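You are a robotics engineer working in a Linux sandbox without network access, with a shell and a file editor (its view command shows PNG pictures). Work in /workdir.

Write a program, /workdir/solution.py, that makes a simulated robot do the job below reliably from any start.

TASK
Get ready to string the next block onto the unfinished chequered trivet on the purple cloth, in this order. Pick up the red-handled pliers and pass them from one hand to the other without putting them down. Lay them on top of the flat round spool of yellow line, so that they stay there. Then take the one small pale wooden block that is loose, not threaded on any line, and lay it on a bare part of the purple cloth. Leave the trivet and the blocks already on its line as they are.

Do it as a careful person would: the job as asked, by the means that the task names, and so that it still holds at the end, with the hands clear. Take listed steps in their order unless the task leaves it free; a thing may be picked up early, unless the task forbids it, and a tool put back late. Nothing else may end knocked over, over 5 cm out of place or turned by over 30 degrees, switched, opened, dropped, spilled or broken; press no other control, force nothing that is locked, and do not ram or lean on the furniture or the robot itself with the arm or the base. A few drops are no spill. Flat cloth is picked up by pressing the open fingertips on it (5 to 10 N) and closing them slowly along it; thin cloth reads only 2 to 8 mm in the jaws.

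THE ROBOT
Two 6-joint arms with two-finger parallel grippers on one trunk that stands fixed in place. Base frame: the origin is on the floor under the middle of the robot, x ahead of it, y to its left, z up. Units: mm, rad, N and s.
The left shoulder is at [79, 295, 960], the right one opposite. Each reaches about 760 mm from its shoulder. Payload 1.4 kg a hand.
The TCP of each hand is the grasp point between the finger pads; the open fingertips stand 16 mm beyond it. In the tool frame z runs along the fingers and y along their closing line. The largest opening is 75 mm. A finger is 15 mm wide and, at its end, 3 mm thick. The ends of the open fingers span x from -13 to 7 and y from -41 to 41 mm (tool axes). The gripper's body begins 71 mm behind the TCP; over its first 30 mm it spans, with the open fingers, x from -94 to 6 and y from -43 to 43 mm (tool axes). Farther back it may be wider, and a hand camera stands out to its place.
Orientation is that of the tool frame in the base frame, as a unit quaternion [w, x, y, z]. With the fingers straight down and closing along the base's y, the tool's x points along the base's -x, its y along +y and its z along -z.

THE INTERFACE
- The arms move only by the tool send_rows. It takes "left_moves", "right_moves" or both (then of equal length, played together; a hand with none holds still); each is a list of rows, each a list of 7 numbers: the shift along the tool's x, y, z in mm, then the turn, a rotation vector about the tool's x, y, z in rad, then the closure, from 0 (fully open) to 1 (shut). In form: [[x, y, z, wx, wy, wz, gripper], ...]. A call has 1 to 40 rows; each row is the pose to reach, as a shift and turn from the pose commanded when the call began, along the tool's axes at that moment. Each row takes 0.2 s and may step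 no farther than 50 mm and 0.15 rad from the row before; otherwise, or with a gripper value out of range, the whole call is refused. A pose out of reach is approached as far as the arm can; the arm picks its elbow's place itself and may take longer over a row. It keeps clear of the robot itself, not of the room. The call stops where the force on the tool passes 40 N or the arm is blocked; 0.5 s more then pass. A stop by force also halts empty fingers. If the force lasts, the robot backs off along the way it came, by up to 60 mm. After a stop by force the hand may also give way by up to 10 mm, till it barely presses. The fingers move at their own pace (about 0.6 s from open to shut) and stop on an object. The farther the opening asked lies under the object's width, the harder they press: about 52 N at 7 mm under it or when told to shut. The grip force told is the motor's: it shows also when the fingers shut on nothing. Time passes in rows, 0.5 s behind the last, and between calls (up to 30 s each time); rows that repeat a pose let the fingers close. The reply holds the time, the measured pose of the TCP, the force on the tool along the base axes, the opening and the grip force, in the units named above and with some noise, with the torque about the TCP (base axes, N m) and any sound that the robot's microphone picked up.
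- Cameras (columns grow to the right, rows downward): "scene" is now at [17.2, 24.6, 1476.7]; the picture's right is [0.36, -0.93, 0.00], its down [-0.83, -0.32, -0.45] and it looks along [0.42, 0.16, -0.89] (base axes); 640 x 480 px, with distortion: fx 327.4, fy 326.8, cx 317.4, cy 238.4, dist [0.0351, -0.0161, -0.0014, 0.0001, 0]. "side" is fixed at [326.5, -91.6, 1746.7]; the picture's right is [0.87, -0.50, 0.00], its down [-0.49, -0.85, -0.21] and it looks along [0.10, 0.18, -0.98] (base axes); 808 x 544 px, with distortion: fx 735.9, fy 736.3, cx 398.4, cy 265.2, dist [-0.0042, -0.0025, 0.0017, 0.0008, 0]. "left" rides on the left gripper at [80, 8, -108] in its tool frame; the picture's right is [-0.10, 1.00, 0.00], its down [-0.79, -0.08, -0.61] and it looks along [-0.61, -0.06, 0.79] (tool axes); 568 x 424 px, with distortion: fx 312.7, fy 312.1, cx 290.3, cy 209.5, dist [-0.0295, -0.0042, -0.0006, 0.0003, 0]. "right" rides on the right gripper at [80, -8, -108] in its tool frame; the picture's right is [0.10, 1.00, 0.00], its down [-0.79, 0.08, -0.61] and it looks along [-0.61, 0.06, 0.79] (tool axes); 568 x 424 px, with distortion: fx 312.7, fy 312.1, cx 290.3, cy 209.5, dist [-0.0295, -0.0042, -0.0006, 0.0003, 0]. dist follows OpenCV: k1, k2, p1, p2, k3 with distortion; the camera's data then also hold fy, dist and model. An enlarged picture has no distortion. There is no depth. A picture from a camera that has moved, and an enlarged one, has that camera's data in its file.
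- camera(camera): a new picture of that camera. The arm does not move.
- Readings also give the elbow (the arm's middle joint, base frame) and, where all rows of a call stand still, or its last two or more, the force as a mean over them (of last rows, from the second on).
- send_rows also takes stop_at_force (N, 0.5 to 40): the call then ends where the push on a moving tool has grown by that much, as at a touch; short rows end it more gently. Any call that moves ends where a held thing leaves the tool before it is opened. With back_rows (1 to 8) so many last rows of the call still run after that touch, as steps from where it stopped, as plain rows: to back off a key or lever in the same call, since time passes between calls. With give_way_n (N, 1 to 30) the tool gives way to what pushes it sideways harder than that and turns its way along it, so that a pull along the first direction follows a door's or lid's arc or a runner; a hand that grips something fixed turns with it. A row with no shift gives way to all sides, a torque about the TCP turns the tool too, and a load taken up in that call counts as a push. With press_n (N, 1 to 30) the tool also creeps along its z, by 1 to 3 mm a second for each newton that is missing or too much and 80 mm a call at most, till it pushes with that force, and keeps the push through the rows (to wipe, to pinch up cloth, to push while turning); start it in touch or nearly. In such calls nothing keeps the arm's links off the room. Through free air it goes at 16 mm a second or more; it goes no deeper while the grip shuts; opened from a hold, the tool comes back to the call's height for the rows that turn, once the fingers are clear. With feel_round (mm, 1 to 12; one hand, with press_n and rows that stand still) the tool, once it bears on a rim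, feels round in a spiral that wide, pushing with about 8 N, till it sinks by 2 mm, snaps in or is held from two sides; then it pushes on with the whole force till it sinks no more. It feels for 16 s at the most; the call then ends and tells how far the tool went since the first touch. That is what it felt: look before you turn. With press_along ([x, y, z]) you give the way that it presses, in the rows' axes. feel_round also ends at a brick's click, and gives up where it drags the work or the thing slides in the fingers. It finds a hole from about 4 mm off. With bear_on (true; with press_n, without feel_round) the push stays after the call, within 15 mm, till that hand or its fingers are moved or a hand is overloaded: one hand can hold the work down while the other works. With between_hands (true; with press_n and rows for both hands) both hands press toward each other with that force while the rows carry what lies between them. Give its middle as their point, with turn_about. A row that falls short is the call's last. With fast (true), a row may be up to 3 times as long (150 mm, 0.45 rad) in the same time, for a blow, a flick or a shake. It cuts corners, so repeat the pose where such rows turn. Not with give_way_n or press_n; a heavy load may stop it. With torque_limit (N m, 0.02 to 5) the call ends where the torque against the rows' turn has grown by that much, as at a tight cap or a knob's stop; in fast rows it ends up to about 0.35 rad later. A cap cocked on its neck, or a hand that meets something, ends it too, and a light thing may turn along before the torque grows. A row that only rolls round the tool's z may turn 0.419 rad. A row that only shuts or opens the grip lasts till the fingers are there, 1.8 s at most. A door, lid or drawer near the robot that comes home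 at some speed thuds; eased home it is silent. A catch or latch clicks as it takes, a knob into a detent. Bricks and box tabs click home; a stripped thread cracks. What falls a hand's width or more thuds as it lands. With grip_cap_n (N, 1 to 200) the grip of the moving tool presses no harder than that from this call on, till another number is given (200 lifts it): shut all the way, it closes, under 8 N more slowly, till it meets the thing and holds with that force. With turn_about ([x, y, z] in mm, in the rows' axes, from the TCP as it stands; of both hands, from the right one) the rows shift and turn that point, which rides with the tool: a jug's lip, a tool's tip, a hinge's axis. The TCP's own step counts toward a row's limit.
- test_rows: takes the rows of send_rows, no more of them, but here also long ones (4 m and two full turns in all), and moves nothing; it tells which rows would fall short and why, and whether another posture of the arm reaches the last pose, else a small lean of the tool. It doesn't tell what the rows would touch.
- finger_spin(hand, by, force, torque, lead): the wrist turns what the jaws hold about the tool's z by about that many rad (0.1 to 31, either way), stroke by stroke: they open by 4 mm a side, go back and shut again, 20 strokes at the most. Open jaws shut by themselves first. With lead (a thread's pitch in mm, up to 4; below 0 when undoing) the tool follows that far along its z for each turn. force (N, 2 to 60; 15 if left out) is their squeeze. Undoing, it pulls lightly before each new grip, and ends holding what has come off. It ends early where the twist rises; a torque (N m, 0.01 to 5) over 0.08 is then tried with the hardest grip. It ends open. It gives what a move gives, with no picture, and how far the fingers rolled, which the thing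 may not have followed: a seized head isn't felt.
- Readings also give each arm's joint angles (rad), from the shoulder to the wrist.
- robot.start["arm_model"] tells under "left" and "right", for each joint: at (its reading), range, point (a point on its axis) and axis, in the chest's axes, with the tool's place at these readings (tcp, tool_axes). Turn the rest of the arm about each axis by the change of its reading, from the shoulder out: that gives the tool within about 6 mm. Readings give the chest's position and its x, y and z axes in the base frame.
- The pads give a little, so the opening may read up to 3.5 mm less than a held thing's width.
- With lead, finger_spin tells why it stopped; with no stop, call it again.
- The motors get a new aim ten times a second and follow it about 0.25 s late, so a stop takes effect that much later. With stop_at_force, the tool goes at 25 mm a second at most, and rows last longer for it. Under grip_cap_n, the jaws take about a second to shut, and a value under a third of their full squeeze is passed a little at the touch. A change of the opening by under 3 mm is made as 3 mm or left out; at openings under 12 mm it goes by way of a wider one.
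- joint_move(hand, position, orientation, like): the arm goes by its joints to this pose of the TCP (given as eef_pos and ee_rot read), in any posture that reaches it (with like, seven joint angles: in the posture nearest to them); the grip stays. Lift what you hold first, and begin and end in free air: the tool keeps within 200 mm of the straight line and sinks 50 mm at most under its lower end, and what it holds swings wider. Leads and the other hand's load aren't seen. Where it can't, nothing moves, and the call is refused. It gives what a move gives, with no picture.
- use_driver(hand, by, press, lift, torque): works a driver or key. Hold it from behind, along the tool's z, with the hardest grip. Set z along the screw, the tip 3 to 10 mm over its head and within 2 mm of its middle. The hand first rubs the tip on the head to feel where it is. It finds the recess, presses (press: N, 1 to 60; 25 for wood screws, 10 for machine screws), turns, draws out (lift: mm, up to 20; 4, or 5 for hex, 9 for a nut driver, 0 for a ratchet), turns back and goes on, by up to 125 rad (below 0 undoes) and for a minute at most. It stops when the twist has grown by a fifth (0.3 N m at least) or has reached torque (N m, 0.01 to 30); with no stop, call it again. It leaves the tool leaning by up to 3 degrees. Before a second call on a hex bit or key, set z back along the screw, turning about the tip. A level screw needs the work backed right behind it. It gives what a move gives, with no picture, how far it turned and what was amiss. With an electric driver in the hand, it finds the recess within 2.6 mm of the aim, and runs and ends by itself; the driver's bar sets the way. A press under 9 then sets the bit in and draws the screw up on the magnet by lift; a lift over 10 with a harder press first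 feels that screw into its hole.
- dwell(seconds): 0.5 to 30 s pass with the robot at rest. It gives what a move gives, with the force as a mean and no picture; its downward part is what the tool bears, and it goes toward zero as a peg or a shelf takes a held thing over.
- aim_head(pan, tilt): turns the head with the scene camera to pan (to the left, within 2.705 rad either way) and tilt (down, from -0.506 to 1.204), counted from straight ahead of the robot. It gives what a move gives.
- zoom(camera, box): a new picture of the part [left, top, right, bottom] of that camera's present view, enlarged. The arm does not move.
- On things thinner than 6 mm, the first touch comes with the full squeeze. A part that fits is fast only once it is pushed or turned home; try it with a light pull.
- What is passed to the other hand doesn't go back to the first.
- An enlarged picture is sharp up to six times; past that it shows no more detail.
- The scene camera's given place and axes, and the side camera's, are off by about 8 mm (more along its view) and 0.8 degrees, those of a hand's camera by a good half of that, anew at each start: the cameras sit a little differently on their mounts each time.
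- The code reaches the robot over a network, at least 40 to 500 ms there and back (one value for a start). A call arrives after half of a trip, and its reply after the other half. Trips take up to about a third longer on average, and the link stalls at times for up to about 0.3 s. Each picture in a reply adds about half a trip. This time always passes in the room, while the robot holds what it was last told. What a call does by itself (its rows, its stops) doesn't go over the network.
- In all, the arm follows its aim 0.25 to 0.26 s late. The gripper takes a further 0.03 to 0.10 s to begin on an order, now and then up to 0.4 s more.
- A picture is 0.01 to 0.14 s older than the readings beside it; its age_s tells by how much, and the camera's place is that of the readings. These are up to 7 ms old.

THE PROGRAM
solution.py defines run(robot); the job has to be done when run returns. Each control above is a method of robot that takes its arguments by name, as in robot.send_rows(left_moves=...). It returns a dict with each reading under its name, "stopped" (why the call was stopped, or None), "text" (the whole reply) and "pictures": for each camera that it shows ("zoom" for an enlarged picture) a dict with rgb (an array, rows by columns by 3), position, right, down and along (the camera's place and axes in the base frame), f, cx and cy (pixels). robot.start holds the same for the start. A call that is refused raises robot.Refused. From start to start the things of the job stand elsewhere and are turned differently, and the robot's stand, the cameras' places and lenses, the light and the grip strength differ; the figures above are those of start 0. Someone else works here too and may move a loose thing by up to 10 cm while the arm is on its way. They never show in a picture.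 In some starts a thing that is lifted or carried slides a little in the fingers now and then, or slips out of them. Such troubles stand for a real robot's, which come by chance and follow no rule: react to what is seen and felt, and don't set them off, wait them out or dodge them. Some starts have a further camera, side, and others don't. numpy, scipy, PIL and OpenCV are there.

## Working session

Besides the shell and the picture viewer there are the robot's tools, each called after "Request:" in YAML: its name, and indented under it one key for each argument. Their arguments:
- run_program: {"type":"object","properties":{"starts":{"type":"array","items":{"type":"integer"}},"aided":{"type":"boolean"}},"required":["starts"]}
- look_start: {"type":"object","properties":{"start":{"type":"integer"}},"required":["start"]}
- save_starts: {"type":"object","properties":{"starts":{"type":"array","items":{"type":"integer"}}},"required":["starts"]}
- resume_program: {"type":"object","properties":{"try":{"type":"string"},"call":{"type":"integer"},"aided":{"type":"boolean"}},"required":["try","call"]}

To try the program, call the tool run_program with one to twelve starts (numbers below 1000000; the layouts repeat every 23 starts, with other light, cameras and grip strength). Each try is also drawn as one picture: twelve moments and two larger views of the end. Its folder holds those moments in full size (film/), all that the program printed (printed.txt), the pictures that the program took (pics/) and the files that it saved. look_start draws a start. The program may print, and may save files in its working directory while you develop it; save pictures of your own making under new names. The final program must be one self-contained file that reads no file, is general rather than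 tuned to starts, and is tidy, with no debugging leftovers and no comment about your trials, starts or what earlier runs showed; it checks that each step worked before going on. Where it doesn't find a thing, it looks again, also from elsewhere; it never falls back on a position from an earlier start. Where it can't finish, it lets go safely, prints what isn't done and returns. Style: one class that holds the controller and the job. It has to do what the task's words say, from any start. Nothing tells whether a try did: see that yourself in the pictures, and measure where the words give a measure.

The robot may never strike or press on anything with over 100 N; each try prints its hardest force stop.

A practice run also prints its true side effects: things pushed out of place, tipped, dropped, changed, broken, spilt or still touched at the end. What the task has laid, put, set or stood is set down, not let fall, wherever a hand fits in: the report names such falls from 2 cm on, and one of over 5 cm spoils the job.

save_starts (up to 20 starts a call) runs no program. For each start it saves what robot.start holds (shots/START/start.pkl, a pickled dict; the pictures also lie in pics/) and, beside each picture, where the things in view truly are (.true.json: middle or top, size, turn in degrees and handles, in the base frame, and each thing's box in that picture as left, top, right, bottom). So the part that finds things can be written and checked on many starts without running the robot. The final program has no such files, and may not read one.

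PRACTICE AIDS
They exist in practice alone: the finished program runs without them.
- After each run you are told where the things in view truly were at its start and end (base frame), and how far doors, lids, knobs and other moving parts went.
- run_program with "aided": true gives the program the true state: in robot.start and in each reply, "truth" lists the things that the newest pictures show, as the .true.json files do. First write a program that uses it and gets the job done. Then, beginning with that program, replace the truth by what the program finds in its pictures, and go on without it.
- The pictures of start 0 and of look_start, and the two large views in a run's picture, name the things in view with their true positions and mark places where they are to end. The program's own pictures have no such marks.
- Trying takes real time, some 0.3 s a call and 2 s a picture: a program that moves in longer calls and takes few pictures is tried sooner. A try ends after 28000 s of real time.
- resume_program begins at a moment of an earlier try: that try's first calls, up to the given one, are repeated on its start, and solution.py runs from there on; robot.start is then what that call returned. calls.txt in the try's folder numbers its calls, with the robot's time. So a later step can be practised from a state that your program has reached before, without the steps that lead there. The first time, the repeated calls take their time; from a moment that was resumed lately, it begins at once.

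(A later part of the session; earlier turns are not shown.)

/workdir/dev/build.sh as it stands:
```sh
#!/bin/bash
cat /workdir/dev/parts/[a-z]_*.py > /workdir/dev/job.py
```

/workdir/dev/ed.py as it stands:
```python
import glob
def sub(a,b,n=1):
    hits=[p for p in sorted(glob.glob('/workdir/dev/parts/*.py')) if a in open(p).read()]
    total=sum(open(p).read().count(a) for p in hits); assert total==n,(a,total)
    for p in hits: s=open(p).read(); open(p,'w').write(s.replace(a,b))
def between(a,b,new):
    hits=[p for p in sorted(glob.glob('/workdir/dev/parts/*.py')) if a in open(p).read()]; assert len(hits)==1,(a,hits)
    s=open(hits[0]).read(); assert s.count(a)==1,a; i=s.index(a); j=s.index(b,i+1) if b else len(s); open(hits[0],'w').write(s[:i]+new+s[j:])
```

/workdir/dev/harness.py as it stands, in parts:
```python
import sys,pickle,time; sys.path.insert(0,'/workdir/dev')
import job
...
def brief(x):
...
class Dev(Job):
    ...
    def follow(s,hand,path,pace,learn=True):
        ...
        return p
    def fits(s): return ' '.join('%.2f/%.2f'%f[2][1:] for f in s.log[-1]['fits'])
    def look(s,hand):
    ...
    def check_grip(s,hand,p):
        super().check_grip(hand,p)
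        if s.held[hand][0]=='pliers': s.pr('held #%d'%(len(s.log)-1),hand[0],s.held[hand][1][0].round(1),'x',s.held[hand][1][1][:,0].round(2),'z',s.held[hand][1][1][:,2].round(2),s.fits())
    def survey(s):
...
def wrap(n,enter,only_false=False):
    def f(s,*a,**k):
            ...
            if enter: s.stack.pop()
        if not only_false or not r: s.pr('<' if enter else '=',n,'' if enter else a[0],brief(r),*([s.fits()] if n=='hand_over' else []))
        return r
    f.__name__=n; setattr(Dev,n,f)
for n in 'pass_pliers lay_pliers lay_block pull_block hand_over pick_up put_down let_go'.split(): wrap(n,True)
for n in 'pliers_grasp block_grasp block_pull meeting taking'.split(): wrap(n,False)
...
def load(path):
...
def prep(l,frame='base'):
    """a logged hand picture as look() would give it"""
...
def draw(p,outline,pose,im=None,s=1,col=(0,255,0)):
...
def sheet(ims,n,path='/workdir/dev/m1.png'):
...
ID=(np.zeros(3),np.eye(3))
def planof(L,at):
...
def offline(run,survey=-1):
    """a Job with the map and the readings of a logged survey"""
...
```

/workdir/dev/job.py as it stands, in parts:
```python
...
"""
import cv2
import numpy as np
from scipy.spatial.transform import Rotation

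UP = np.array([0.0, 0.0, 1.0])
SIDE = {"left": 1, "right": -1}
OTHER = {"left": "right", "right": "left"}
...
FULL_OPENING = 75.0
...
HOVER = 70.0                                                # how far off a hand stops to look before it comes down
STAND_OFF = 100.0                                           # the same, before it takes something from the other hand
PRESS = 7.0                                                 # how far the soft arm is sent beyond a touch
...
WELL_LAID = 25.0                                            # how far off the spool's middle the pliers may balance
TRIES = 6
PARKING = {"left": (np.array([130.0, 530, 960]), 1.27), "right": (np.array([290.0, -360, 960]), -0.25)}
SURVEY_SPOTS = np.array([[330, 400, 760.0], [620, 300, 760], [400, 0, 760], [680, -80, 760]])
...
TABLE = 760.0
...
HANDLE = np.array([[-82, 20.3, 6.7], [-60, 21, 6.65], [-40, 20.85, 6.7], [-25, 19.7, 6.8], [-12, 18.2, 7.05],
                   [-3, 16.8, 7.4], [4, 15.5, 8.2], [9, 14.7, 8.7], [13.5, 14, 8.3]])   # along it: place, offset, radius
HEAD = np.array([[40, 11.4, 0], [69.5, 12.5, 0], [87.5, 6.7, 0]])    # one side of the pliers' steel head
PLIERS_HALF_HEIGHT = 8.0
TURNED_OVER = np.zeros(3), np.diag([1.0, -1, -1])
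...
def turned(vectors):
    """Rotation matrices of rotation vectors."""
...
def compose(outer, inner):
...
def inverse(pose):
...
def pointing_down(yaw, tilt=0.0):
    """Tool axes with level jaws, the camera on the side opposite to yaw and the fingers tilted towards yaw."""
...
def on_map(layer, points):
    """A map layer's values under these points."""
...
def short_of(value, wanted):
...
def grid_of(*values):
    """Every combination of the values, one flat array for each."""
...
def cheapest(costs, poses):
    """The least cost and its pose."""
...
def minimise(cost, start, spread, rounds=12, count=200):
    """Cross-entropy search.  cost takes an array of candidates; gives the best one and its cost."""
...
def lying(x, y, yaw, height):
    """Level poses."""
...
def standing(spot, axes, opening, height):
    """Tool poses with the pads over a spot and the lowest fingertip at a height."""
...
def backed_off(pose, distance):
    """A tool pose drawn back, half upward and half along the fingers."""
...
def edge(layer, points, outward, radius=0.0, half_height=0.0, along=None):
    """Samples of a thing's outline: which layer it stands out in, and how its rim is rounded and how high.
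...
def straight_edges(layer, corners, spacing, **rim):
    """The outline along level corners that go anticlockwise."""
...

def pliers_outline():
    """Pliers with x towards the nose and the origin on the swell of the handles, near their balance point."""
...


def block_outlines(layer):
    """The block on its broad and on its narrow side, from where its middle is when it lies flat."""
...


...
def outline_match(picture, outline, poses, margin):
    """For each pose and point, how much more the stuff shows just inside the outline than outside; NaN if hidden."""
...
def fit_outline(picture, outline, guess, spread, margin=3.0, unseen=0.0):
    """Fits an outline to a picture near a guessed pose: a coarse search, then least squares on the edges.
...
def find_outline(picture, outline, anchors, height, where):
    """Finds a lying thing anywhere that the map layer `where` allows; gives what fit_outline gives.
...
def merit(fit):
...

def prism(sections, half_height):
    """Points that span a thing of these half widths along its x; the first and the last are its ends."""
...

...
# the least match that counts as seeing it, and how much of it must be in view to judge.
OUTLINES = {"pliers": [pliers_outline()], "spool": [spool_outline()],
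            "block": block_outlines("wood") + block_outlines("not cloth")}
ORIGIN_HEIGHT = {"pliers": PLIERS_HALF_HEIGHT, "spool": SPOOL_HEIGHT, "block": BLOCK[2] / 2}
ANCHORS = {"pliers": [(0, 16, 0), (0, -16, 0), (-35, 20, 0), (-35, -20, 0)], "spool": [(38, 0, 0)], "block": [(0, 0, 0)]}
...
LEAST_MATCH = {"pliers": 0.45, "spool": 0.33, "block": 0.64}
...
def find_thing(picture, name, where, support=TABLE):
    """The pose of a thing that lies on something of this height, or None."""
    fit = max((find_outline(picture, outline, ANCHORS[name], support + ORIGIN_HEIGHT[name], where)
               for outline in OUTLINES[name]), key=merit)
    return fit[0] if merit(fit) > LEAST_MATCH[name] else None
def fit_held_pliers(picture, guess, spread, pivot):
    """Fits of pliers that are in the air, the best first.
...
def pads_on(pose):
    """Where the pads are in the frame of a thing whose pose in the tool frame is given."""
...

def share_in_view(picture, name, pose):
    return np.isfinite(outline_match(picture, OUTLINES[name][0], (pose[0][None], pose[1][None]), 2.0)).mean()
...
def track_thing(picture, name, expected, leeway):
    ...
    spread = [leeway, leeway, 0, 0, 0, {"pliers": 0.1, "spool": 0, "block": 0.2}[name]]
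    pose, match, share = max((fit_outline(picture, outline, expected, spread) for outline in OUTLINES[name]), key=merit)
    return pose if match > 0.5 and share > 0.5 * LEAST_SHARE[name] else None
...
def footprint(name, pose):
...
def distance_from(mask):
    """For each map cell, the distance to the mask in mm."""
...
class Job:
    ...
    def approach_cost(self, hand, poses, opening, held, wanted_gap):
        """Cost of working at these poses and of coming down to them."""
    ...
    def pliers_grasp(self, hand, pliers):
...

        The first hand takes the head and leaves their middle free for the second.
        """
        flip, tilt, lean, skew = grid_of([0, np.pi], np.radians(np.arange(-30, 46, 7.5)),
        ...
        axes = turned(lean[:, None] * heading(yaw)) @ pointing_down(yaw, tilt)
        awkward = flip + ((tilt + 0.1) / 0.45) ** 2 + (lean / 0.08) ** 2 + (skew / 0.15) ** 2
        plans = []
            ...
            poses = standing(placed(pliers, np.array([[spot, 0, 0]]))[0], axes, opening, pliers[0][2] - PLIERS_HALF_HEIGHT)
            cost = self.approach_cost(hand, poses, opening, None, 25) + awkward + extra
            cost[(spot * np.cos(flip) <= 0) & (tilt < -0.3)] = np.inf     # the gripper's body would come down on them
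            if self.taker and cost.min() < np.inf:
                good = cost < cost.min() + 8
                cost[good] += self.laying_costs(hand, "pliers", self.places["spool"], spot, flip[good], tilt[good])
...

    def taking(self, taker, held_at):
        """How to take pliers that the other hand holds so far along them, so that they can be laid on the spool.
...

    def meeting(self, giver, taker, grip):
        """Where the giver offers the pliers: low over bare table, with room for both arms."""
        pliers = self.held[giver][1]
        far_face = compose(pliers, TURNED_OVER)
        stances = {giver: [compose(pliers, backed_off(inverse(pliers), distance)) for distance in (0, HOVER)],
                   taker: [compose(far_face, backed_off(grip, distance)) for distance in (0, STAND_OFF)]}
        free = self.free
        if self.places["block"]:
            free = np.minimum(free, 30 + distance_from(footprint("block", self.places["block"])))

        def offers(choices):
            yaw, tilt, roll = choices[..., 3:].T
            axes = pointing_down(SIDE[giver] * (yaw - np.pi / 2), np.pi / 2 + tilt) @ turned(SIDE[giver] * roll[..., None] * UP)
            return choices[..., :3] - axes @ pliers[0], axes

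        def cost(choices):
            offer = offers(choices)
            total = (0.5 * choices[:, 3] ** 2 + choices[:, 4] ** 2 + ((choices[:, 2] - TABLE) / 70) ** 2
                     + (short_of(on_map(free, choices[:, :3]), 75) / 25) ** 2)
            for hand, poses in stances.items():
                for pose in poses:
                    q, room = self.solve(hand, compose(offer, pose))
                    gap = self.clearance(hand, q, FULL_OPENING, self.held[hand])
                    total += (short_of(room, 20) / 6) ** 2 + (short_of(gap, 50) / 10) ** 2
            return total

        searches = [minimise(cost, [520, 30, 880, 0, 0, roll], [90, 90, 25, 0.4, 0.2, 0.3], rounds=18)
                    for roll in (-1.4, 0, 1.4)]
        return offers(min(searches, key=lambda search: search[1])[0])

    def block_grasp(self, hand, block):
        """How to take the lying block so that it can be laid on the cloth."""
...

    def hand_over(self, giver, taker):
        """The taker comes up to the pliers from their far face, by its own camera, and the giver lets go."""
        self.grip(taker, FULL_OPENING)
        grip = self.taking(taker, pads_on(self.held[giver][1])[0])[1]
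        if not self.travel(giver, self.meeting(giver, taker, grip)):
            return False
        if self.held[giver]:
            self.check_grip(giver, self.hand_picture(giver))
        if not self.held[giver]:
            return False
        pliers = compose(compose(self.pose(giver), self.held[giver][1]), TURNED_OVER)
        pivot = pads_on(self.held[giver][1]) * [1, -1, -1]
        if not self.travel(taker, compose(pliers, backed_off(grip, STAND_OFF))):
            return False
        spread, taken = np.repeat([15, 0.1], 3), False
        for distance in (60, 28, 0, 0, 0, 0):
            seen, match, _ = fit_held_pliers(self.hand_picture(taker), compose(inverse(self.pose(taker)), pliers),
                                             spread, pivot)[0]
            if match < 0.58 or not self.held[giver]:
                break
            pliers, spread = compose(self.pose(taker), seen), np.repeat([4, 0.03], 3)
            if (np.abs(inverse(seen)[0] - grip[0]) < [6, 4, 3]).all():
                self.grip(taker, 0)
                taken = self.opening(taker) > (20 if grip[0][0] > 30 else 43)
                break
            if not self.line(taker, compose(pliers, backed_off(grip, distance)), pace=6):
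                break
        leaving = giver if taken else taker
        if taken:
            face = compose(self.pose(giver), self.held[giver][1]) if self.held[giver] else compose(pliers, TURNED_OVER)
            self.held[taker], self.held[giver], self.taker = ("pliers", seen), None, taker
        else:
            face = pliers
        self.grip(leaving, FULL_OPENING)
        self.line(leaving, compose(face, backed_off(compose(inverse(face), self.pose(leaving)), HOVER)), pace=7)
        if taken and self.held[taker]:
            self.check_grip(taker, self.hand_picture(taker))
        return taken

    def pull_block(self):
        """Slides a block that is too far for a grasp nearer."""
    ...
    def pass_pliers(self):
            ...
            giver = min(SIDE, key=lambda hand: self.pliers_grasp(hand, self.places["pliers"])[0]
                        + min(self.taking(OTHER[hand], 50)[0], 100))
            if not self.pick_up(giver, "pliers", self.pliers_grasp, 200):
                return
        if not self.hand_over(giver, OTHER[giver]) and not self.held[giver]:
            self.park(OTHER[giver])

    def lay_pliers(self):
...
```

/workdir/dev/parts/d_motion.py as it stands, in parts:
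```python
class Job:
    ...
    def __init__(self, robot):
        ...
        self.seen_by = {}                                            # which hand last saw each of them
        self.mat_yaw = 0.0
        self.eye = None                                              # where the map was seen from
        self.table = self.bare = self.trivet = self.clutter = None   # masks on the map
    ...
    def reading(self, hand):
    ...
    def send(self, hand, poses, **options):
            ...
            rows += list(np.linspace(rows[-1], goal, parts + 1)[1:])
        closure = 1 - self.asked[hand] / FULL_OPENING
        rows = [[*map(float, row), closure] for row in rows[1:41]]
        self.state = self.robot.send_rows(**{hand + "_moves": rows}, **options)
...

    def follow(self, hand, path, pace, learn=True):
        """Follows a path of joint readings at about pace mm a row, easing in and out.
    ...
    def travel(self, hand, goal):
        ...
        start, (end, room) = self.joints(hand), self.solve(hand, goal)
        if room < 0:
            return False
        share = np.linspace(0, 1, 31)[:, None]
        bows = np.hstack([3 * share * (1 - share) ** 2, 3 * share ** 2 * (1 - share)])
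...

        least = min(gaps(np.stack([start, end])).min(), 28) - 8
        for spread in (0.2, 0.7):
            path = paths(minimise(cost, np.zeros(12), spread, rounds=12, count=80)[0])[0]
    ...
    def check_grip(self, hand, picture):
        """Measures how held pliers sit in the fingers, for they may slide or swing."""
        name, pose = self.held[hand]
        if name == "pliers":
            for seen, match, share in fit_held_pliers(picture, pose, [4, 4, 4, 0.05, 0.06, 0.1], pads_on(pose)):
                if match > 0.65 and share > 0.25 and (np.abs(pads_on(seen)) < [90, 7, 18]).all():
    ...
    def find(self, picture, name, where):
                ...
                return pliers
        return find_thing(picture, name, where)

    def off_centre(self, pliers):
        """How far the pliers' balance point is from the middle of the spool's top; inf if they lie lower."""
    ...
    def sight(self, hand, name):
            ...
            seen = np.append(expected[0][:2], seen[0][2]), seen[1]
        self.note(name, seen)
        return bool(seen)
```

```bash
cd /workdir; cat > solution.py <<'E'
import sys; sys.path.insert(0,'/workdir/dev')
from harness import dev_run as run
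E
python - <<'E'
import sys; sys.path.insert(0,'/workdir/dev')
from ed import *
sub('import cv2\nimport numpy as np\n','import re\n\nimport cv2\nimport numpy as np\n')
between('''        closure = 1 - self.asked[hand] / FULL_OPENING
''','''    def follow(self''','''        rows, closure = rows[:41], 1 - self.asked[hand] / FULL_OPENING
        self.state = self.robot.send_rows(**{hand + "_moves": [[*map(float, row), closure] for row in rows[1:]]}, **options)
        for side in SIDE:
            if self.held[side] and self.opening(side) < 2.5:
                self.last_known[self.held[side][0]], self.held[side] = self.pose(side)[0], None
        if self.state["stopped"]:
            self.command[hand], self.trim[hand] = self.reading(hand), np.zeros(6)
            return False
        reached, short = rows[-1], re.search(FELL_SHORT, self.state["text"])
        if short:
            reached, step = rows[int(short[1])], rows[int(short[1])] - rows[int(short[1]) - 1]
            missing = np.array([float(short[2]), float(short[3])]) / (np.linalg.norm(step.reshape(2, 3), axis=1) + [1, 0.01])
            reached = reached - min(missing.max(), 1) * step
        self.command[hand] = compose(self.command[hand], (reached[:3], turned(reached[3:])))
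        return not short

''')
sub('TRIES = 6\n','TRIES = 9\nFELL_SHORT = r"as far as the arm can: rows? (\\d+).*?short by ([\\d.]+) mm and ([\\d.]+) rad"\n')
sub('''        least = min(gaps(np.stack([start, end])).min(), 28) - 8
''','''        if room < 0 or gaps(end) < -8:
            return False
        least = min(gaps(np.stack([start, end])).min(), 28) - 8
''')
sub('''        if room < 0:
            return False
        share = np.linspace(0, 1, 31)''','''        share = np.linspace(0, 1, 31)''')
sub('STAND_OFF = 100.0 ','STAND_OFF = 90.0  ')
between('''    def meeting(self''','''    def block_grasp''','''    def meeting(self, giver, taker, grip):
        """Where the giver offers the pliers: low over bare table, with room for the taker to adjust to them."""
        pliers = self.held[giver][1]
        stances = compose(compose(pliers, TURNED_OVER), backed_off(grip, np.array([[0], [STAND_OFF]])))
        errors = turned(0.13 * np.array([[1, 0, 0], [-1, 0, 0], [0, 1, 0], [0, -1, 0]]))
        adjusted = stances[0], stances[1] @ errors
        free = self.free
        if self.places["block"]:
            free = np.minimum(free, 30 + distance_from(footprint("block", self.places["block"])))

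        def offers(choices):
            yaw, tilt, roll = choices[..., 3:].T
            axes = pointing_down(SIDE[giver] * (yaw - np.pi / 2), np.pi / 2 + tilt) @ turned(SIDE[giver] * roll[..., None] * UP)
            return choices[..., :3] - axes @ pliers[0], axes

        def cost(choices):
            offer = offers(choices)
            total = (0.5 * choices[:, 3] ** 2 + choices[:, 4] ** 2 + ((choices[:, 2] - TABLE) / 70) ** 2
                     + (short_of(on_map(free, choices[:, :3]), 75) / 30) ** 2)
            for hand, poses in ((giver, (offer[0][None], offer[1][None])), (taker, compose(offer, stances))):
                q, room = self.solve(hand, poses)
                gap = self.clearance(hand, q, FULL_OPENING, self.held[hand])
                total += ((short_of(room, 18) / 5) ** 2 + (short_of(gap, 50) / 10) ** 2).sum(0)
            room = self.solve(taker, compose(offer, (adjusted[0][..., None, :], adjusted[1][..., None, :, :])))[1]
            return total + (short_of(room.min((0, 1)), 12) / 4) ** 2

        searches = [minimise(cost, [520, 30, 880, 0, 0, roll], [90, 90, 25, 0.4, 0.2, 0.3], rounds=18)
                    for roll in (-1.4, 0, 1.4)]
        return offers(min(searches, key=lambda search: search[1])[0])

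''')
E
dev/build.sh; cat > dev/t14.py <<'E'
import sys; sys.path.insert(0,'/workdir/dev')
from harness import *
def meet(j,g,t,grip):
    res=[]; m=job.minimise
    def spy(*a,**k):
        r=m(*a,**k); res.append(r); return r
    job.minimise=spy; offer=j.meeting(g,t,grip); job.minimise=m
    b=min(res,key=lambda r:r[1]); pl=j.held[g][1]; far=compose(pl,TURNED_OVER)
    qs=[j.solve(h,compose(offer,pose)) for h,pose in [(g,ID)]+[(t,compose(far,backed_off(grip,d))) for d in(0,STAND_OFF)]]
    return '%s %.1f free %.0f rooms %s q5 %s'%(b[0],b[1],on_map(j.free,b[0][:3]),np.array([r for q,r in qs]).round(),np.array([q[4] for q,r in qs]))
if __name__=='__main__':
  for run in sys.argv[1:]:
    j=offline(run,0)
    for fg,tg,ft,tt in [(0,-5,0,0),(0,10,0,10),(0,15,0,21),(0,22,0,28),(0,30,0,35),(180,0,0,28),(180,20,0,0),(180,20,0,20),(180,20,180,20)]:
        j.held['left']=('pliers',inverse(standing(np.array([50.,0,0]),pointing_down(np.radians(fg),np.radians(tg)),0,-8)))
        grip=standing(np.array([-22.,0,0]),pointing_down(np.radians(ft),np.radians(tt)),0,-12.5)
        t0=time.time(); print(run,fg,tg,ft,tt,meet(j,'left','right',grip),'%.1fs'%(time.time()-t0))
E
python dev/t14.py 015_12 015_13
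```

```text
015_12 0 -5 0 0 [489.81  99.4  912.31   0.11   0.     0.98] 4.9 free 69 rooms [17. 43. 25.] q5 [0.21 0.46 0.28] 1.3s
015_12 0 10 0 10 [468.11 -40.44 900.05   0.14   0.12  -1.62] 4.9 free 49 rooms [18. 41. 21.] q5 [0.49 0.44 0.24] 1.3s
015_12 0 15 0 21 [485.46  96.84 882.74   0.47  -0.    -1.72] 3.3 free 71 rooms [19. 48. 42.] q5 [0.5  0.64 0.46] 1.3s
015_12 0 22 0 28 [611.89 133.54 881.24   0.45  -0.07  -1.78] 3.2 free 75 rooms [40. 40. 43.] q5 [0.43 0.88 0.74] 1.3s
015_12 0 30 0 35 [627.84 130.46 877.53   0.42  -0.14  -1.79] 3.0 free 90 rooms [19. 31. 33.] q5 [0.43 1.22 1.1 ] 1.3s
015_12 180 0 0 28 [606.63 124.43 888.92   0.21   0.01   1.4 ] 3.4 free 75 rooms [18. 35. 48.] q5 [0.21 0.72 0.57] 1.2s
015_12 180 20 0 0 [594.95 118.99 886.27   0.36  -0.01  -1.54] 4.0 free 69 rooms [32. 31. 26.] q5 [0.36 0.44 0.29] 1.3s
015_12 180 20 0 20 [530.91 -98.92 927.66  -0.27   0.11   1.63] 10.4 free 47 rooms [12. 30. 13.] q5 [0.16 0.34 0.16] 1.1s
015_12 180 20 180 20 [449.71  55.12 880.69   0.3   -0.09  -1.96] 3.1 free 72 rooms [18. 30. 38.] q5 [0.5  0.79 0.61] 1.4s
015_13 0 -5 0 0 [509.41  51.57 908.96   0.03   0.01   0.94] 4.7 free 75 rooms [18. 42. 24.] q5 [0.22 0.46 0.27] 1.3s
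015_13 0 10 0 10 [564.5   44.59 892.51   0.25   0.16  -1.23] 3.9 free 83 rooms [26. 37. 21.] q5 [0.4  0.41 0.24] 1.3s
015_13 0 15 0 21 [540.39  49.97 882.61   0.32  -0.05  -1.8 ] 3.2 free 79 rooms [37. 39. 44.] q5 [0.45 0.67 0.49] 1.3s
015_13 0 22 0 28 [570.91  61.76 880.32   0.32  -0.09  -1.79] 3.1 free 96 rooms [40. 35. 38.] q5 [0.44 0.95 0.79] 1.4s
015_13 0 30 0 35 [621.24 167.13 872.58   0.44  -0.25  -1.79] 2.8 free 77 rooms [22. 20. 21.] q5 [0.44 1.23 1.12] 1.3s
015_13 180 0 0 28 [629.53  58.83 884.06   0.19   0.03   1.53] 3.2 free 110 rooms [28. 41. 43.] q5 [0.32 0.62 0.47] 1.2s
015_13 180 20 0 0 [564.33  84.9  879.53   0.32  -0.02  -1.75] 4.0 free 72 rooms [30. 42. 25.] q5 [0.39 0.45 0.29] 1.4s
015_13 180 20 0 20 [582.31 -19.03 924.59  -0.13   0.09   1.86] 10.5 free 47 rooms [10. 30. 14.] q5 [0.13 0.34 0.18] 1.3s
015_13 180 20 180 20 [594.67  58.13 883.37   0.37   0.04  -1.62] 3.2 free 112 rooms [22. 35. 47.] q5 [0.51 0.66 0.51] 1.3s
```

```bash
cd /workdir; python - <<'E'
import sys; sys.path.insert(0,'/workdir/dev')
from ed import *
between('''    def taking(self''','''    def meeting(self''','''    def taking(self, taker, held_at, lean):
        """How to take pliers from a hand that holds them so far along and leans so far towards their nose.

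        The pose is given against the pliers' far face, and the fingers go a little deeper than on a table.
        The hands should form a V, since the wrists reach their ends where the hands face each other squarely.
        """
        spots = [spot for spot in (0, -22, -40, 50) if abs(spot - held_at) > 30]
        spot, flip, tilt = grid_of(spots, [0, np.pi], np.radians(np.arange(0, 36, 7)))
        cost = (self.laying_costs(taker, "pliers", self.places["spool"], spot, flip, tilt) + flip + (tilt / 0.6) ** 2
                + ((spot + 20) / 18) ** 2 + (short_of(np.abs(spot - held_at), 46) / 4) ** 2
                + (short_of(np.abs(lean + tilt * np.cos(flip)), 0.55) / 0.25) ** 2)
        return cheapest(cost, standing(spot[:, None] * [1.0, 0, 0], pointing_down(flip, tilt), 0, -PLIERS_HALF_HEIGHT - 4.5))

''')
sub('''awkward = flip + ((tilt + 0.1) / 0.45) ** 2 +''','''awkward = flip + ((tilt - 0.15) / 0.45) ** 2 +''')
sub('''            cost = self.approach_cost(hand, poses, opening, None, 25) + awkward + extra
''','''            cost = self.approach_cost(hand, poses, opening, None, 25) + awkward + extra
            if spot < 30:
                cost += (self.gape * (HINGE[0] - spot) / 4) ** 2 if self.gape * (HINGE[0] - spot) < 14 else np.inf
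''')
sub('''        The first hand takes the head and leaves their middle free for the second.
''','''        The first hand takes the head and leaves their middle free for the second.  A grip on the head also shuts them.
''')
sub('min(self.taking(OTHER[hand], 50)[0], 100))','min(self.taking(OTHER[hand], 50, 0.2)[0], 100))')
between('''    def hand_over(self''','''    def pull_block''','''    def hand_over(self, giver, taker):
        """The giver holds the pliers out; the taker grips them from their far face and draws them away."""
        self.park(taker)
        self.grip(taker, FULL_OPENING)
        offered = self.held[giver][1]
        grip = self.taking(taker, pads_on(offered)[0], np.arcsin(offered[1][2, 0]))[1]
        if not self.travel(giver, self.meeting(giver, taker, grip)):
            return
        self.check_grip(giver, self.hand_picture(giver))
        if not self.held[giver]:
            return
        pliers = compose(compose(self.pose(giver), self.held[giver][1]), TURNED_OVER)
        stand_off = compose(pliers, backed_off(grip, STAND_OFF))
        if not self.travel(taker, stand_off):
            return
        seen = self.close_in(taker, grip, pliers)
        if seen:
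            self.held[taker], self.held[giver], self.taker = ("pliers", seen), None, taker
            pliers = compose(self.pose(taker), seen)
        self.grip(giver if seen else taker, FULL_OPENING)
        self.line(taker, compose(pliers, backed_off(compose(inverse(pliers), self.pose(taker)), HOVER)), pace=7)
        self.check_grip(taker, self.hand_picture(taker))

    def close_in(self, taker, grip, pliers):
        """Comes up to offered pliers by the hand's own camera and grips them.  Gives their pose in it, or None."""
        offer, spread = self.held[OTHER[taker]], np.repeat([15, 0.1], 3)
        pivot = pads_on(offer[1]) * [1, -1, -1]
        for distance in (55, 26, 0, 0, 0, 0):
            seen, match, _ = fit_held_pliers(self.hand_picture(taker), compose(inverse(self.pose(taker)), pliers),
                                             spread, pivot)[0]
            if match < 0.58 or not self.held[OTHER[taker]]:
                break
            pliers, spread = compose(self.pose(taker), seen), np.repeat([4, 0.03], 3)
            if (np.abs(inverse(seen)[0] - grip[0]) < [6, 4, 3]).all():
                self.grip(taker, 0)
                return seen if self.opening(taker) > (20 if grip[0][0] > 30 else 43) else None
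            if not self.line(taker, compose(pliers, backed_off(grip, distance)), pace=6):
                break
        return None

''')
sub('''        if not self.hand_over(giver, OTHER[giver]) and not self.held[giver]:
            self.park(OTHER[giver])
''','''        self.hand_over(giver, OTHER[giver])
''')
sub('''        name, pose = self.held[hand]
        if name == "pliers":
            for seen''','''        name, pose = self.held[hand] or (None, None)
        if name == "pliers":
            for seen''')
# open pliers
between('def pliers_outline():','def block_outlines','''def pliers_outline(gape):
    """Pliers, open by this angle, with x towards the nose and the origin near their balance point."""
    u = np.arange(-78, 13, 3.0)
    v, radius = (np.interp(u, HANDLE[:, 0], HANDLE[:, i]) for i in (1, 2))
    across = np.linspace(-3, 3, 6)[:, None] * [0, 1, 0]
    parts = []
    for side in (-1, 1):
        middle = np.stack([u, side * v, 0 * u], 1)
        half = [edge("handle", middle, out * np.cross(UP, np.gradient(middle, axis=0)), radius) for out in (-1, 1)]
        half += [edge("handle", HANDLE[end] * [1, side, 0] + across, [out, 0, 0], *rim)
                 for end, out, rim in ((0, -1, (2.9, 2.1)), (-1, 1, (2.3, 4.3)))]
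        half.append(straight_edges("steel", (JAW * [1, -side, 1])[::side], 3.5, half_height=4.7))
        swing = turned(side * gape / 2 * UP)
        parts += [(layer, HINGE + (points - HINGE) @ swing, outward @ swing, along @ swing, *rim)
                  for layer, points, outward, along, *rim in half]
    return parts


''')
sub('''HEAD = np.array([[40, 11.4, 0], [69.5, 12.5, 0], [87.5, 6.7, 0]])    # one side of the pliers' steel head
''','''JAW = np.array([[40, 11.4, 0], [69.5, 12.5, 0], [87.5, 6.7, 0], [87.5, 0, 0]])   # one side of the pliers' head
HINGE = np.array([47.0, 0, 0])
GAPES = np.radians(np.arange(0, 41, 8))                     # how far open the pliers may lie
''')
sub('OUTLINES = {"pliers": [pliers_outline()],','OUTLINES = {"pliers": [pliers_outline(gape) for gape in GAPES],')
sub('''def share_in_view(''','''def gape_of(picture, pose):
    """How far open pliers at this pose look."""
    poses = pose[0][None], pose[1][None]
    return GAPES[np.argmax([np.nansum(outline_match(picture, outline, poses, 3.0)) for outline in OUTLINES["pliers"]])]


def share_in_view(''')
sub('''        self.mat_yaw = 0.0
''','''        self.gape = 0.0                                              # how far open the pliers lie
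        self.mat_yaw = 0.0
''')
sub('''        self.note(name, seen)
        return bool(seen)''','''        if seen and name == "pliers":
            self.gape = gape_of(picture, seen)
        self.note(name, seen)
        return bool(seen)''')
sub('''        return find_thing(picture, name, where)

''','''        pose = find_thing(picture, name, where)
        if pose and name == "pliers":
            self.gape = gape_of(picture, pose)
        return pose

''')
E
dev/build.sh; sed -i "s/if s.held\[hand\]\[0\]=='pliers': s.pr('held/if s.held[hand] and s.held[hand][0]=='pliers': s.pr('held/; s/for n in 'pass_pliers lay_pliers lay_block pull_block hand_over pick_up/for n in 'pass_pliers lay_pliers lay_block pull_block hand_over close_in pick_up/; s/if n=='hand_over' else/if n=='close_in' else/" dev/harness.py
cat > dev/t15.py <<'E'
import sys; sys.path.insert(0,'/workdir/dev')
from harness import *
ims=[]
for run,k in [('015_15',1),('015_15',0),('015_17',1),('015_12',0),('014_9',0)]:
    j=offline(run,k); p=planof(j.L,j.at); t=time.time()
    fits=[find_outline(p,o,ANCHORS['pliers'],768,j.where('pliers')) for o in OUTLINES['pliers']]
    print(run,k,['%.2f'%merit(f) for f in fits],'%.1fs'%(time.time()-t),brief(max(fits,key=merit)[0]),np.degrees(gape_of(p,max(fits,key=merit)[0])))
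L=load('/workdir/runs/015_start15')
pose=lying(507,349,np.radians(-79),768)
j=offline('015_15',1); p=planof(j.L,j.at); pose=j.find(p,'pliers',j.where('pliers'))
for i in (14,15,21,22,24,7):
    p=prep(L[i]); t=time.time()
    if i==7: pose=L[i]['places']['pliers']
    fits=[fit_outline(p,o,pose,[14,14,0,0,0,.1]) for o in OUTLINES['pliers']]; b=max(fits,key=merit); g=gape_of(p,b[0])
    print(i,['%.2f/%.2f'%f[1:] for f in fits],'%.1fs'%(time.time()-t),brief(b[0]),np.degrees(g))
    ims.append(draw(p,OUTLINES['pliers'][list(GAPES).index(g)],b[0]))
sheet(ims,3)
E
python dev/t15.py
```

```text
015_15 1 ['0.36', '0.36', '0.41', '0.59', '0.47', '0.32'] 13.2s [532.4 348.3 768. ]@-78 24.000000000000004
015_15 0 ['0.66', '0.41', '0.35', '0.35', '0.27', '0.24'] 13.3s [597.8 302.7 768. ]@-18 0.0
015_17 1 ['0.72', '0.39', '0.37', '0.35', '0.36', '0.26'] 14.0s [345.2 449.9 768. ]@103 0.0
015_12 0 ['0.77', '0.45', '0.42', '0.37', '0.31', '0.32'] 14.1s [273.5 449.7 768. ]@-24 0.0
014_9 0 ['0.75', '0.41', '0.36', '0.33', '0.39', '0.40'] 14.9s [277.7 414.9 768. ]@-41 0.0
14 ['0.76/0.51', '0.77/0.51', '0.81/0.51', '0.90/0.51', '0.86/0.51', '0.78/0.51'] 2.5s [528.9 349.3 768. ]@-80 24.000000000000004
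15 ['0.52/0.52', '0.55/0.52', '0.61/0.52', '0.87/0.52', '0.71/0.53', '0.53/0.54'] 2.5s [524.8 349.9 768. ]@-79 24.000000000000004
21 ['0.42/1.00', '0.43/1.00', '0.49/0.93', '0.86/0.81', '0.58/0.75', '0.59/0.72'] 2.5s [528.5 345.4 768. ]@-79 24.000000000000004
22 ['0.39/1.00', '0.40/1.00', '0.48/0.97', '0.74/1.00', '0.51/1.00', '0.39/1.00'] 2.4s [527.7 344.4 768. ]@-78 24.000000000000004
24 ['0.43/0.96', '0.41/0.94', '0.46/0.96', '0.69/0.97', '0.53/0.92', '0.45/0.88'] 2.5s [529.8 343.1 768. ]@-78 24.000000000000004
7 ['0.90/0.30', '0.78/0.31', '0.50/0.31', '0.40/0.37', '0.36/0.31', '0.37/0.31'] 2.4s [595.  303.7 768. ]@-19 0.0
```

View /workdir/dev/m1.png

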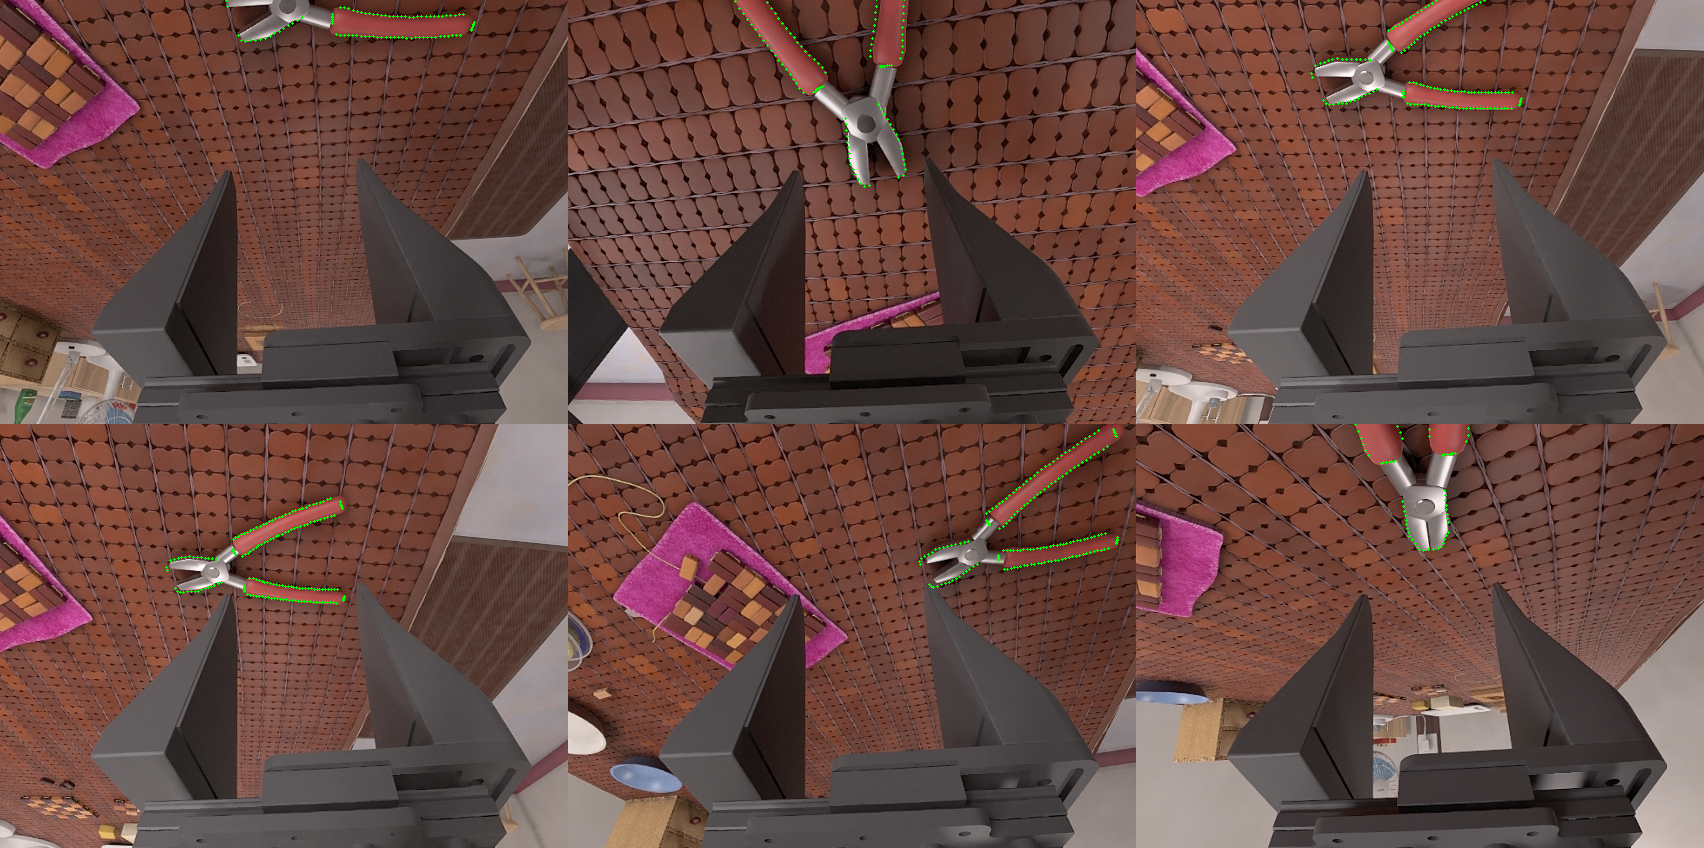

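```bash
cd /workdir; python - <<'E'
import sys; sys.path.insert(0,'/workdir/dev')
from ed import *
sub('np.arange(0, 41, 8)','np.arange(0, 37, 6)')
sub('''def prism(''','''def best_fit(fits, enough):
    """The best of some fits; those behind one that matches well enough are not made."""
    made = []
    for fit in fits:
        made.append(fit)
        if fit[1] > enough and fit[2] > 0.25:
            break
    return max(made, key=merit)


def prism(''')
sub('''    fit = max((find_outline(picture, outline, ANCHORS[name], support + ORIGIN_HEIGHT[name], where)
               for outline in OUTLINES[name]), key=merit)''','''    fit = best_fit((find_outline(picture, outline, ANCHORS[name], support + ORIGIN_HEIGHT[name], where)
                    for outline in OUTLINES[name]), LEAST_MATCH[name] + 0.18)''')
sub('''max((fit_outline(picture, outline, expected, spread) for outline in OUTLINES[name]), key=merit)''','''best_fit((fit_outline(picture, outline, expected, spread) for outline in OUTLINES[name]), 0.86)''')
E
dev/build.sh; python -c "
import sys; sys.path.insert(0,'/workdir/dev')
import harness"
```

```text
(no output)
```

Request:
run_program:
  starts: [12,13,15,0]
  aided: true

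```text
start 12: the program ran to its end; ended at 319 s after 114 calls; force stops 0; side effects: none; picture: runs/017_start12/film.png
truly, at the start (base frame, mm): pliers middle [271.0, 432.0, 768.0], turned -25.0 degrees; line spool middle [566.0, -11.0, 771.0], turned -78.0 degrees; pale wooden block middle [676.0, 28.0, 764.0], turned 15.0 degrees; microfibre cloth middle [491.0, 216.0, 761.0], its own corners [[456.0, 336.0, 762.0], [381.0, 153.0, 762.0], [527.0, 93.0, 762.0], [601.0, 282.0, 762.0]], 100% lying open; block pair middle [434.0, 216.0, 767.0], turned to -0.1 degrees (shut 0.0, open 16.0); block pair middle [442.0, 241.0, 767.0], turned to -1.5 degrees (shut 0.0, open 16.0); block pair middle [427.0, 191.0, 767.0], turned to -0.1 degrees (shut 0.0, open 16.0); block pair middle [449.0, 265.0, 767.0], turned to 0.0 degrees (shut 0.0, open 16.0); block pair middle [457.0, 290.0, 767.0], turned to 0.1 degrees (shut 0.0, open 16.0); block pair middle [459.0, 208.0, 766.0], turned to -0.1 degrees (shut 0.0, open 16.0); block pair middle [466.0, 233.0, 766.0], turned to -0.8 degrees (shut 0.0, open 16.0); inner strung block middle [452.0, 186.0, 766.0], turned -17.0 degrees; block pair middle [474.0, 258.0, 766.0], turned to 0.0 degrees (shut 0.0, open 16.0); outer strung block middle [446.0, 160.0, 766.0], turned -3.0 degrees; block pair middle [481.0, 282.0, 766.0], turned to 0.1 degrees (shut 0.0, open 16.0); block pair middle [484.0, 201.0, 766.0], turned to -0.1 degrees (shut 0.0, open 16.0)
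truly, at the end (base frame, mm): pliers middle [549.0, -7.0, 790.0], turned 10.0 degrees; line spool middle [566.0, -11.0, 771.0], turned -78.0 degrees; pale wooden block middle [507.0, 126.0, 767.0], turned 29.0 degrees; microfibre cloth middle [491.0, 216.0, 761.0], its own corners [[457.0, 336.0, 762.0], [381.0, 153.0, 762.0], [526.0, 94.0, 762.0], [601.0, 281.0, 762.0]], 100% lying open; block pair middle [457.0, 290.0, 767.0], turned to 0.1 degrees (shut 0.0, open 16.0); rubber stamp middle [682.0, -308.0, 797.0], turned -135.0 degrees; block pair middle [449.0, 265.0, 767.0], turned to 0.1 degrees (shut 0.0, open 16.0)
truly, parts that move: block pair turns from 0 (shut) to 16 (open) degrees: -0.1 at the start, -0.1 to -0.1 on the way, -0.1 at the end; block pair turns from 0 (shut) to 16 (open) degrees: -1.5 at the start, -1.5 to -1.5 on the way, -1.5 at the end; block pair turns from 0 (shut) to 16 (open) degrees: -0.1 at the start, -0.1 to -0.1 on the way, -0.1 at the end; block pair turns from 0 (shut) to 16 (open) degrees: 0 at the start, 0 to 0.1 on the way, 0.1 at the end; block pair turns from 0 (shut) to 16 (open) degrees: 0.1 at the start, 0.1 to 0.1 on the way, 0.1 at the end; block pair turns from 0 (shut) to 16 (open) degrees: -0.1 at the start, -0.1 to -0.1 on the way, -0.1 at the end; block pair turns from 0 (shut) to 16 (open) degrees: -0.8 at the start, -0.8 to -0.8 on the way, -0.8 at the end; block pair turns from 0 (shut) to 16 (open) degrees: 0 at the start, 0 to 0 on the way, 0 at the end

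start 13: the program ran to its end; ended at 495 s after 154 calls; force stops 0; side effects: none; picture: runs/017_start13/film.png
truly, at the start (base frame, mm): pliers middle [262.0, 303.0, 768.0], turned -165.0 degrees; line spool middle [506.0, -79.0, 771.0], turned -57.0 degrees; pale wooden block middle [662.0, 0.0, 764.0], turned -81.0 degrees; microfibre cloth middle [491.0, 216.0, 761.0], its own corners [[456.0, 336.0, 762.0], [381.0, 153.0, 762.0], [527.0, 93.0, 762.0], [601.0, 282.0, 762.0]], 100% lying open; block pair middle [427.0, 191.0, 767.0], turned to -0.1 degrees (shut 0.0, open 16.0); block pair middle [434.0, 216.0, 767.0], turned to -0.1 degrees (shut 0.0, open 16.0); block pair middle [442.0, 241.0, 767.0], turned to -1.5 degrees (shut 0.0, open 16.0); inner strung block middle [452.0, 186.0, 766.0], turned -17.0 degrees; block pair middle [459.0, 208.0, 766.0], turned to -0.1 degrees (shut 0.0, open 16.0); outer strung block middle [446.0, 160.0, 766.0], turned -3.0 degrees; block pair middle [449.0, 265.0, 767.0], turned to 0.0 degrees (shut 0.0, open 16.0); block pair middle [466.0, 233.0, 766.0], turned to -0.8 degrees (shut 0.0, open 16.0); block pair middle [476.0, 176.0, 766.0], turned to -0.1 degrees (shut 0.0, open 16.0); block pair middle [484.0, 201.0, 766.0], turned to -0.1 degrees (shut 0.0, open 16.0); block pair middle [474.0, 258.0, 766.0], turned to 0.0 degrees (shut 0.0, open 16.0); block pair middle [457.0, 290.0, 767.0], turned to 0.1 degrees (shut 0.0, open 16.0)
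truly, at the end (base frame, mm): pliers middle [498.0, -72.0, 790.0], turned 19.0 degrees; line spool middle [510.0, -78.0, 771.0], turned -58.0 degrees; pale wooden block middle [504.0, 140.0, 766.0], turned -68.0 degrees; microfibre cloth middle [493.0, 223.0, 761.0], its own corners [[463.0, 345.0, 762.0], [382.0, 165.0, 762.0], [524.0, 100.0, 762.0], [602.0, 286.0, 762.0]], 100% lying open; rubber stamp middle [682.0, -308.0, 797.0], turned -135.0 degrees; spool line middle [491.0, -20.0, 764.0]; block pair middle [460.0, 300.0, 767.0], turned to 0.1 degrees (shut 0.0, open 16.0)
truly, parts that move: block pair turns from 0 (shut) to 16 (open) degrees: -0.1 at the start, -0.1 to -0 on the way, -0 at the end; block pair turns from 0 (shut) to 16 (open) degrees: -0.1 at the start, -0.1 to -0.1 on the way, -0.1 at the end; block pair turns from 0 (shut) to 16 (open) degrees: -1.5 at the start, -1.5 to -1.5 on the way, -1.5 at the end; block pair turns from 0 (shut) to 16 (open) degrees: -0.1 at the start, -0.1 to -0.1 on the way, -0.1 at the end; block pair turns from 0 (shut) to 16 (open) degrees: 0 at the start, 0 to 0.1 on the way, 0.1 at the end; block pair turns from 0 (shut) to 16 (open) degrees: -0.8 at the start, -0.8 to -0.8 on the way, -0.8 at the end; block pair turns from 0 (shut) to 16 (open) degrees: -0.1 at the start, -0.1 to -0.1 on the way, -0.1 at the end; block pair turns from 0 (shut) to 16 (open) degrees: -0.1 at the start, -0.1 to -0.1 on the way, -0.1 at the end

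start 15: the program ran to its end; ended at 274 s after 97 calls; force stops 0; side effects: none; picture: runs/017_start15/film.png
truly, at the start (base frame, mm): pliers middle [593.0, 298.0, 768.0], turned -18.0 degrees; line spool middle [498.0, -179.0, 771.0], turned 96.0 degrees; pale wooden block middle [618.0, -202.0, 764.0], turned 94.0 degrees; microfibre cloth middle [550.0, 55.0, 761.0], its own corners [[610.0, 165.0, 762.0], [427.0, 89.0, 762.0], [489.0, -57.0, 762.0], [674.0, 24.0, 762.0]], 100% lying open; dark wooden block middle [432.0, -299.0, 768.0], turned -61.0 degrees; dark wooden block middle [460.0, -311.0, 776.0], turned -21.0 degrees; dark wooden block middle [443.0, -328.0, 776.0], turned 4.0 degrees; dark wooden block middle [453.0, -309.0, 768.0], turned -93.0 degrees; spool line middle [489.0, -239.0, 764.0]; dark wooden block middle [435.0, -334.0, 768.0], turned -100.0 degrees; threading needle middle [390.0, -42.0, 761.0], turned -80.0 degrees; green dish middle [450.0, -335.0, 772.0], turned 180.0 degrees; dark wooden block middle [450.0, -338.0, 768.0], turned -96.0 degrees; dark wooden block middle [456.0, -345.0, 776.0], turned -14.0 degrees; dark wooden block middle [439.0, -363.0, 776.0], turned -30.0 degrees; dark wooden block middle [465.0, -337.0, 768.0], turned -99.0 degrees
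truly, at the end (base frame, mm): pliers middle [491.0, -170.0, 790.0], turned 0.0 degrees; line spool middle [497.0, -179.0, 771.0], turned 96.0 degrees; pale wooden block middle [497.0, -12.0, 767.0], turned 87.0 degrees; microfibre cloth middle [550.0, 55.0, 761.0], its own corners [[610.0, 165.0, 762.0], [428.0, 89.0, 762.0], [488.0, -56.0, 762.0], [674.0, 24.0, 762.0]], 100% lying open; rubber stamp middle [315.0, -450.0, 797.0], turned 180.0 degrees; dark wooden block middle [439.0, -363.0, 776.0], turned -30.0 degrees; dark wooden block middle [432.0, -362.0, 768.0], turned -99.0 degrees; dark wooden block middle [443.0, -328.0, 776.0], turned 4.0 degrees; dark wooden block middle [435.0, -334.0, 768.0], turned -100.0 degrees; dark wooden block middle [432.0, -299.0, 768.0], turned -61.0 degrees; dark wooden block middle [456.0, -345.0, 776.0], turned -14.0 degrees; dark wooden block middle [446.0, -367.0, 768.0], turned -98.0 degrees; dark wooden block middle [450.0, -338.0, 768.0], turned -96.0 degrees; green dish middle [450.0, -335.0, 772.0], turned 180.0 degrees; dark wooden block middle [460.0, -311.0, 776.0], turned -21.0 degrees; dark wooden block middle [453.0, -309.0, 768.0], turned -93.0 degrees
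truly, parts that move: block pair turns from 0 (shut) to 16 (open) degrees: 0.1 at the start, 0.1 to 0.1 on the way, 0.1 at the end; block pair turns from 0 (shut) to 16 (open) degrees: 0 at the start, 0 to 0 on the way, 0 at the end; block pair turns from 0 (shut) to 16 (open) degrees: 0.1 at the start, 0.1 to 0.1 on the way, 0.1 at the end; block pair turns from 0 (shut) to 16 (open) degrees: 0 at the start, 0 to 0 on the way, 0 at the end; block pair turns from 0 (shut) to 16 (open) degrees: -1.5 at the start, -1.5 to -1.5 on the way, -1.5 at the end; block pair turns from 0 (shut) to 16 (open) degrees: 0.1 at the start, 0.1 to 0.1 on the way, 0.1 at the end; block pair turns from 0 (shut) to 16 (open) degrees: -0.8 at the start, -0.8 to -0.8 on the way, -0.8 at the end; block pair turns from 0 (shut) to 16 (open) degrees: 0 at the start, 0 to 0 on the way, 0 at the end

start 0: the program ran to its end; ended at 286 s after 99 calls; force stops 0; side effects: none; picture: runs/017_start0/film.png
truly, at the start (base frame, mm): pliers middle [269.0, 356.0, 768.0], turned -23.0 degrees; line spool middle [496.0, -91.0, 771.0], turned -9.0 degrees; pale wooden block middle [641.0, 28.0, 764.0], turned -134.0 degrees; microfibre cloth middle [491.0, 216.0, 761.0], its own corners [[456.0, 336.0, 762.0], [381.0, 153.0, 762.0], [527.0, 93.0, 762.0], [601.0, 282.0, 762.0]], 100% lying open; block pair middle [427.0, 191.0, 767.0], turned to -0.1 degrees (shut 0.0, open 16.0); block pair middle [434.0, 216.0, 767.0], turned to -0.1 degrees (shut 0.0, open 16.0); block pair middle [442.0, 241.0, 767.0], turned to -1.5 degrees (shut 0.0, open 16.0); inner strung block middle [452.0, 186.0, 766.0], turned -17.0 degrees; block pair middle [449.0, 265.0, 767.0], turned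 to 0.0 degrees (shut 0.0, open 16.0); outer strung block middle [446.0, 160.0, 766.0], turned -3.0 degrees; block pair middle [459.0, 208.0, 766.0], turned to -0.1 degrees (shut 0.0, open 16.0); block pair middle [466.0, 233.0, 766.0], turned to -0.8 degrees (shut 0.0, open 16.0); working line middle [424.0, 116.0, 762.0]; block pair middle [457.0, 290.0, 767.0], turned to 0.1 degrees (shut 0.0, open 16.0); spool line middle [440.0, -67.0, 764.0]; block pair middle [474.0, 258.0, 766.0], turned to 0.0 degrees (shut 0.0, open 16.0)
truly, at the end (base frame, mm): pliers middle [488.0, -88.0, 790.0], turned 29.0 degrees; line spool middle [498.0, -90.0, 771.0], turned -10.0 degrees; pale wooden block middle [506.0, 127.0, 767.0], turned -133.0 degrees; microfibre cloth middle [491.0, 216.0, 761.0], its own corners [[456.0, 336.0, 762.0], [382.0, 153.0, 762.0], [527.0, 94.0, 762.0], [601.0, 282.0, 762.0]], 100% lying open; spool line middle [442.0, -66.0, 764.0]; block pair middle [456.0, 290.0, 767.0], turned to 0.1 degrees (shut 0.0, open 16.0); rubber stamp middle [682.0, -307.0, 797.0], turned -135.0 degrees; block pair middle [449.0, 265.0, 767.0], turned to 0.1 degrees (shut 0.0, open 16.0)
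truly, parts that move: block pair turns from 0 (shut) to 16 (open) degrees: -0.1 at the start, -0.1 to -0 on the way, -0 at the end; block pair turns from 0 (shut) to 16 (open) degrees: -0.1 at the start, -0.1 to -0 on the way, -0 at the end; block pair turns from 0 (shut) to 16 (open) degrees: -1.5 at the start, -1.5 to -1.5 on the way, -1.5 at the end; block pair turns from 0 (shut) to 16 (open) degrees: 0 at the start, 0 to 0.1 on the way, 0.1 at the end; block pair turns from 0 (shut) to 16 (open) degrees: -0.1 at the start, -0.1 to -0 on the way, -0 at the end; block pair turns from 0 (shut) to 16 (open) degrees: -0.8 at the start, -0.8 to -0.8 on the way, -0.8 at the end; block pair turns from 0 (shut) to 16 (open) degrees: 0.1 at the start, 0.1 to 0.1 on the way, 0.1 at the end; block pair turns from 0 (shut) to 16 (open) degrees: 0 at the start, 0 to 0 on the way, 0 at the end
```

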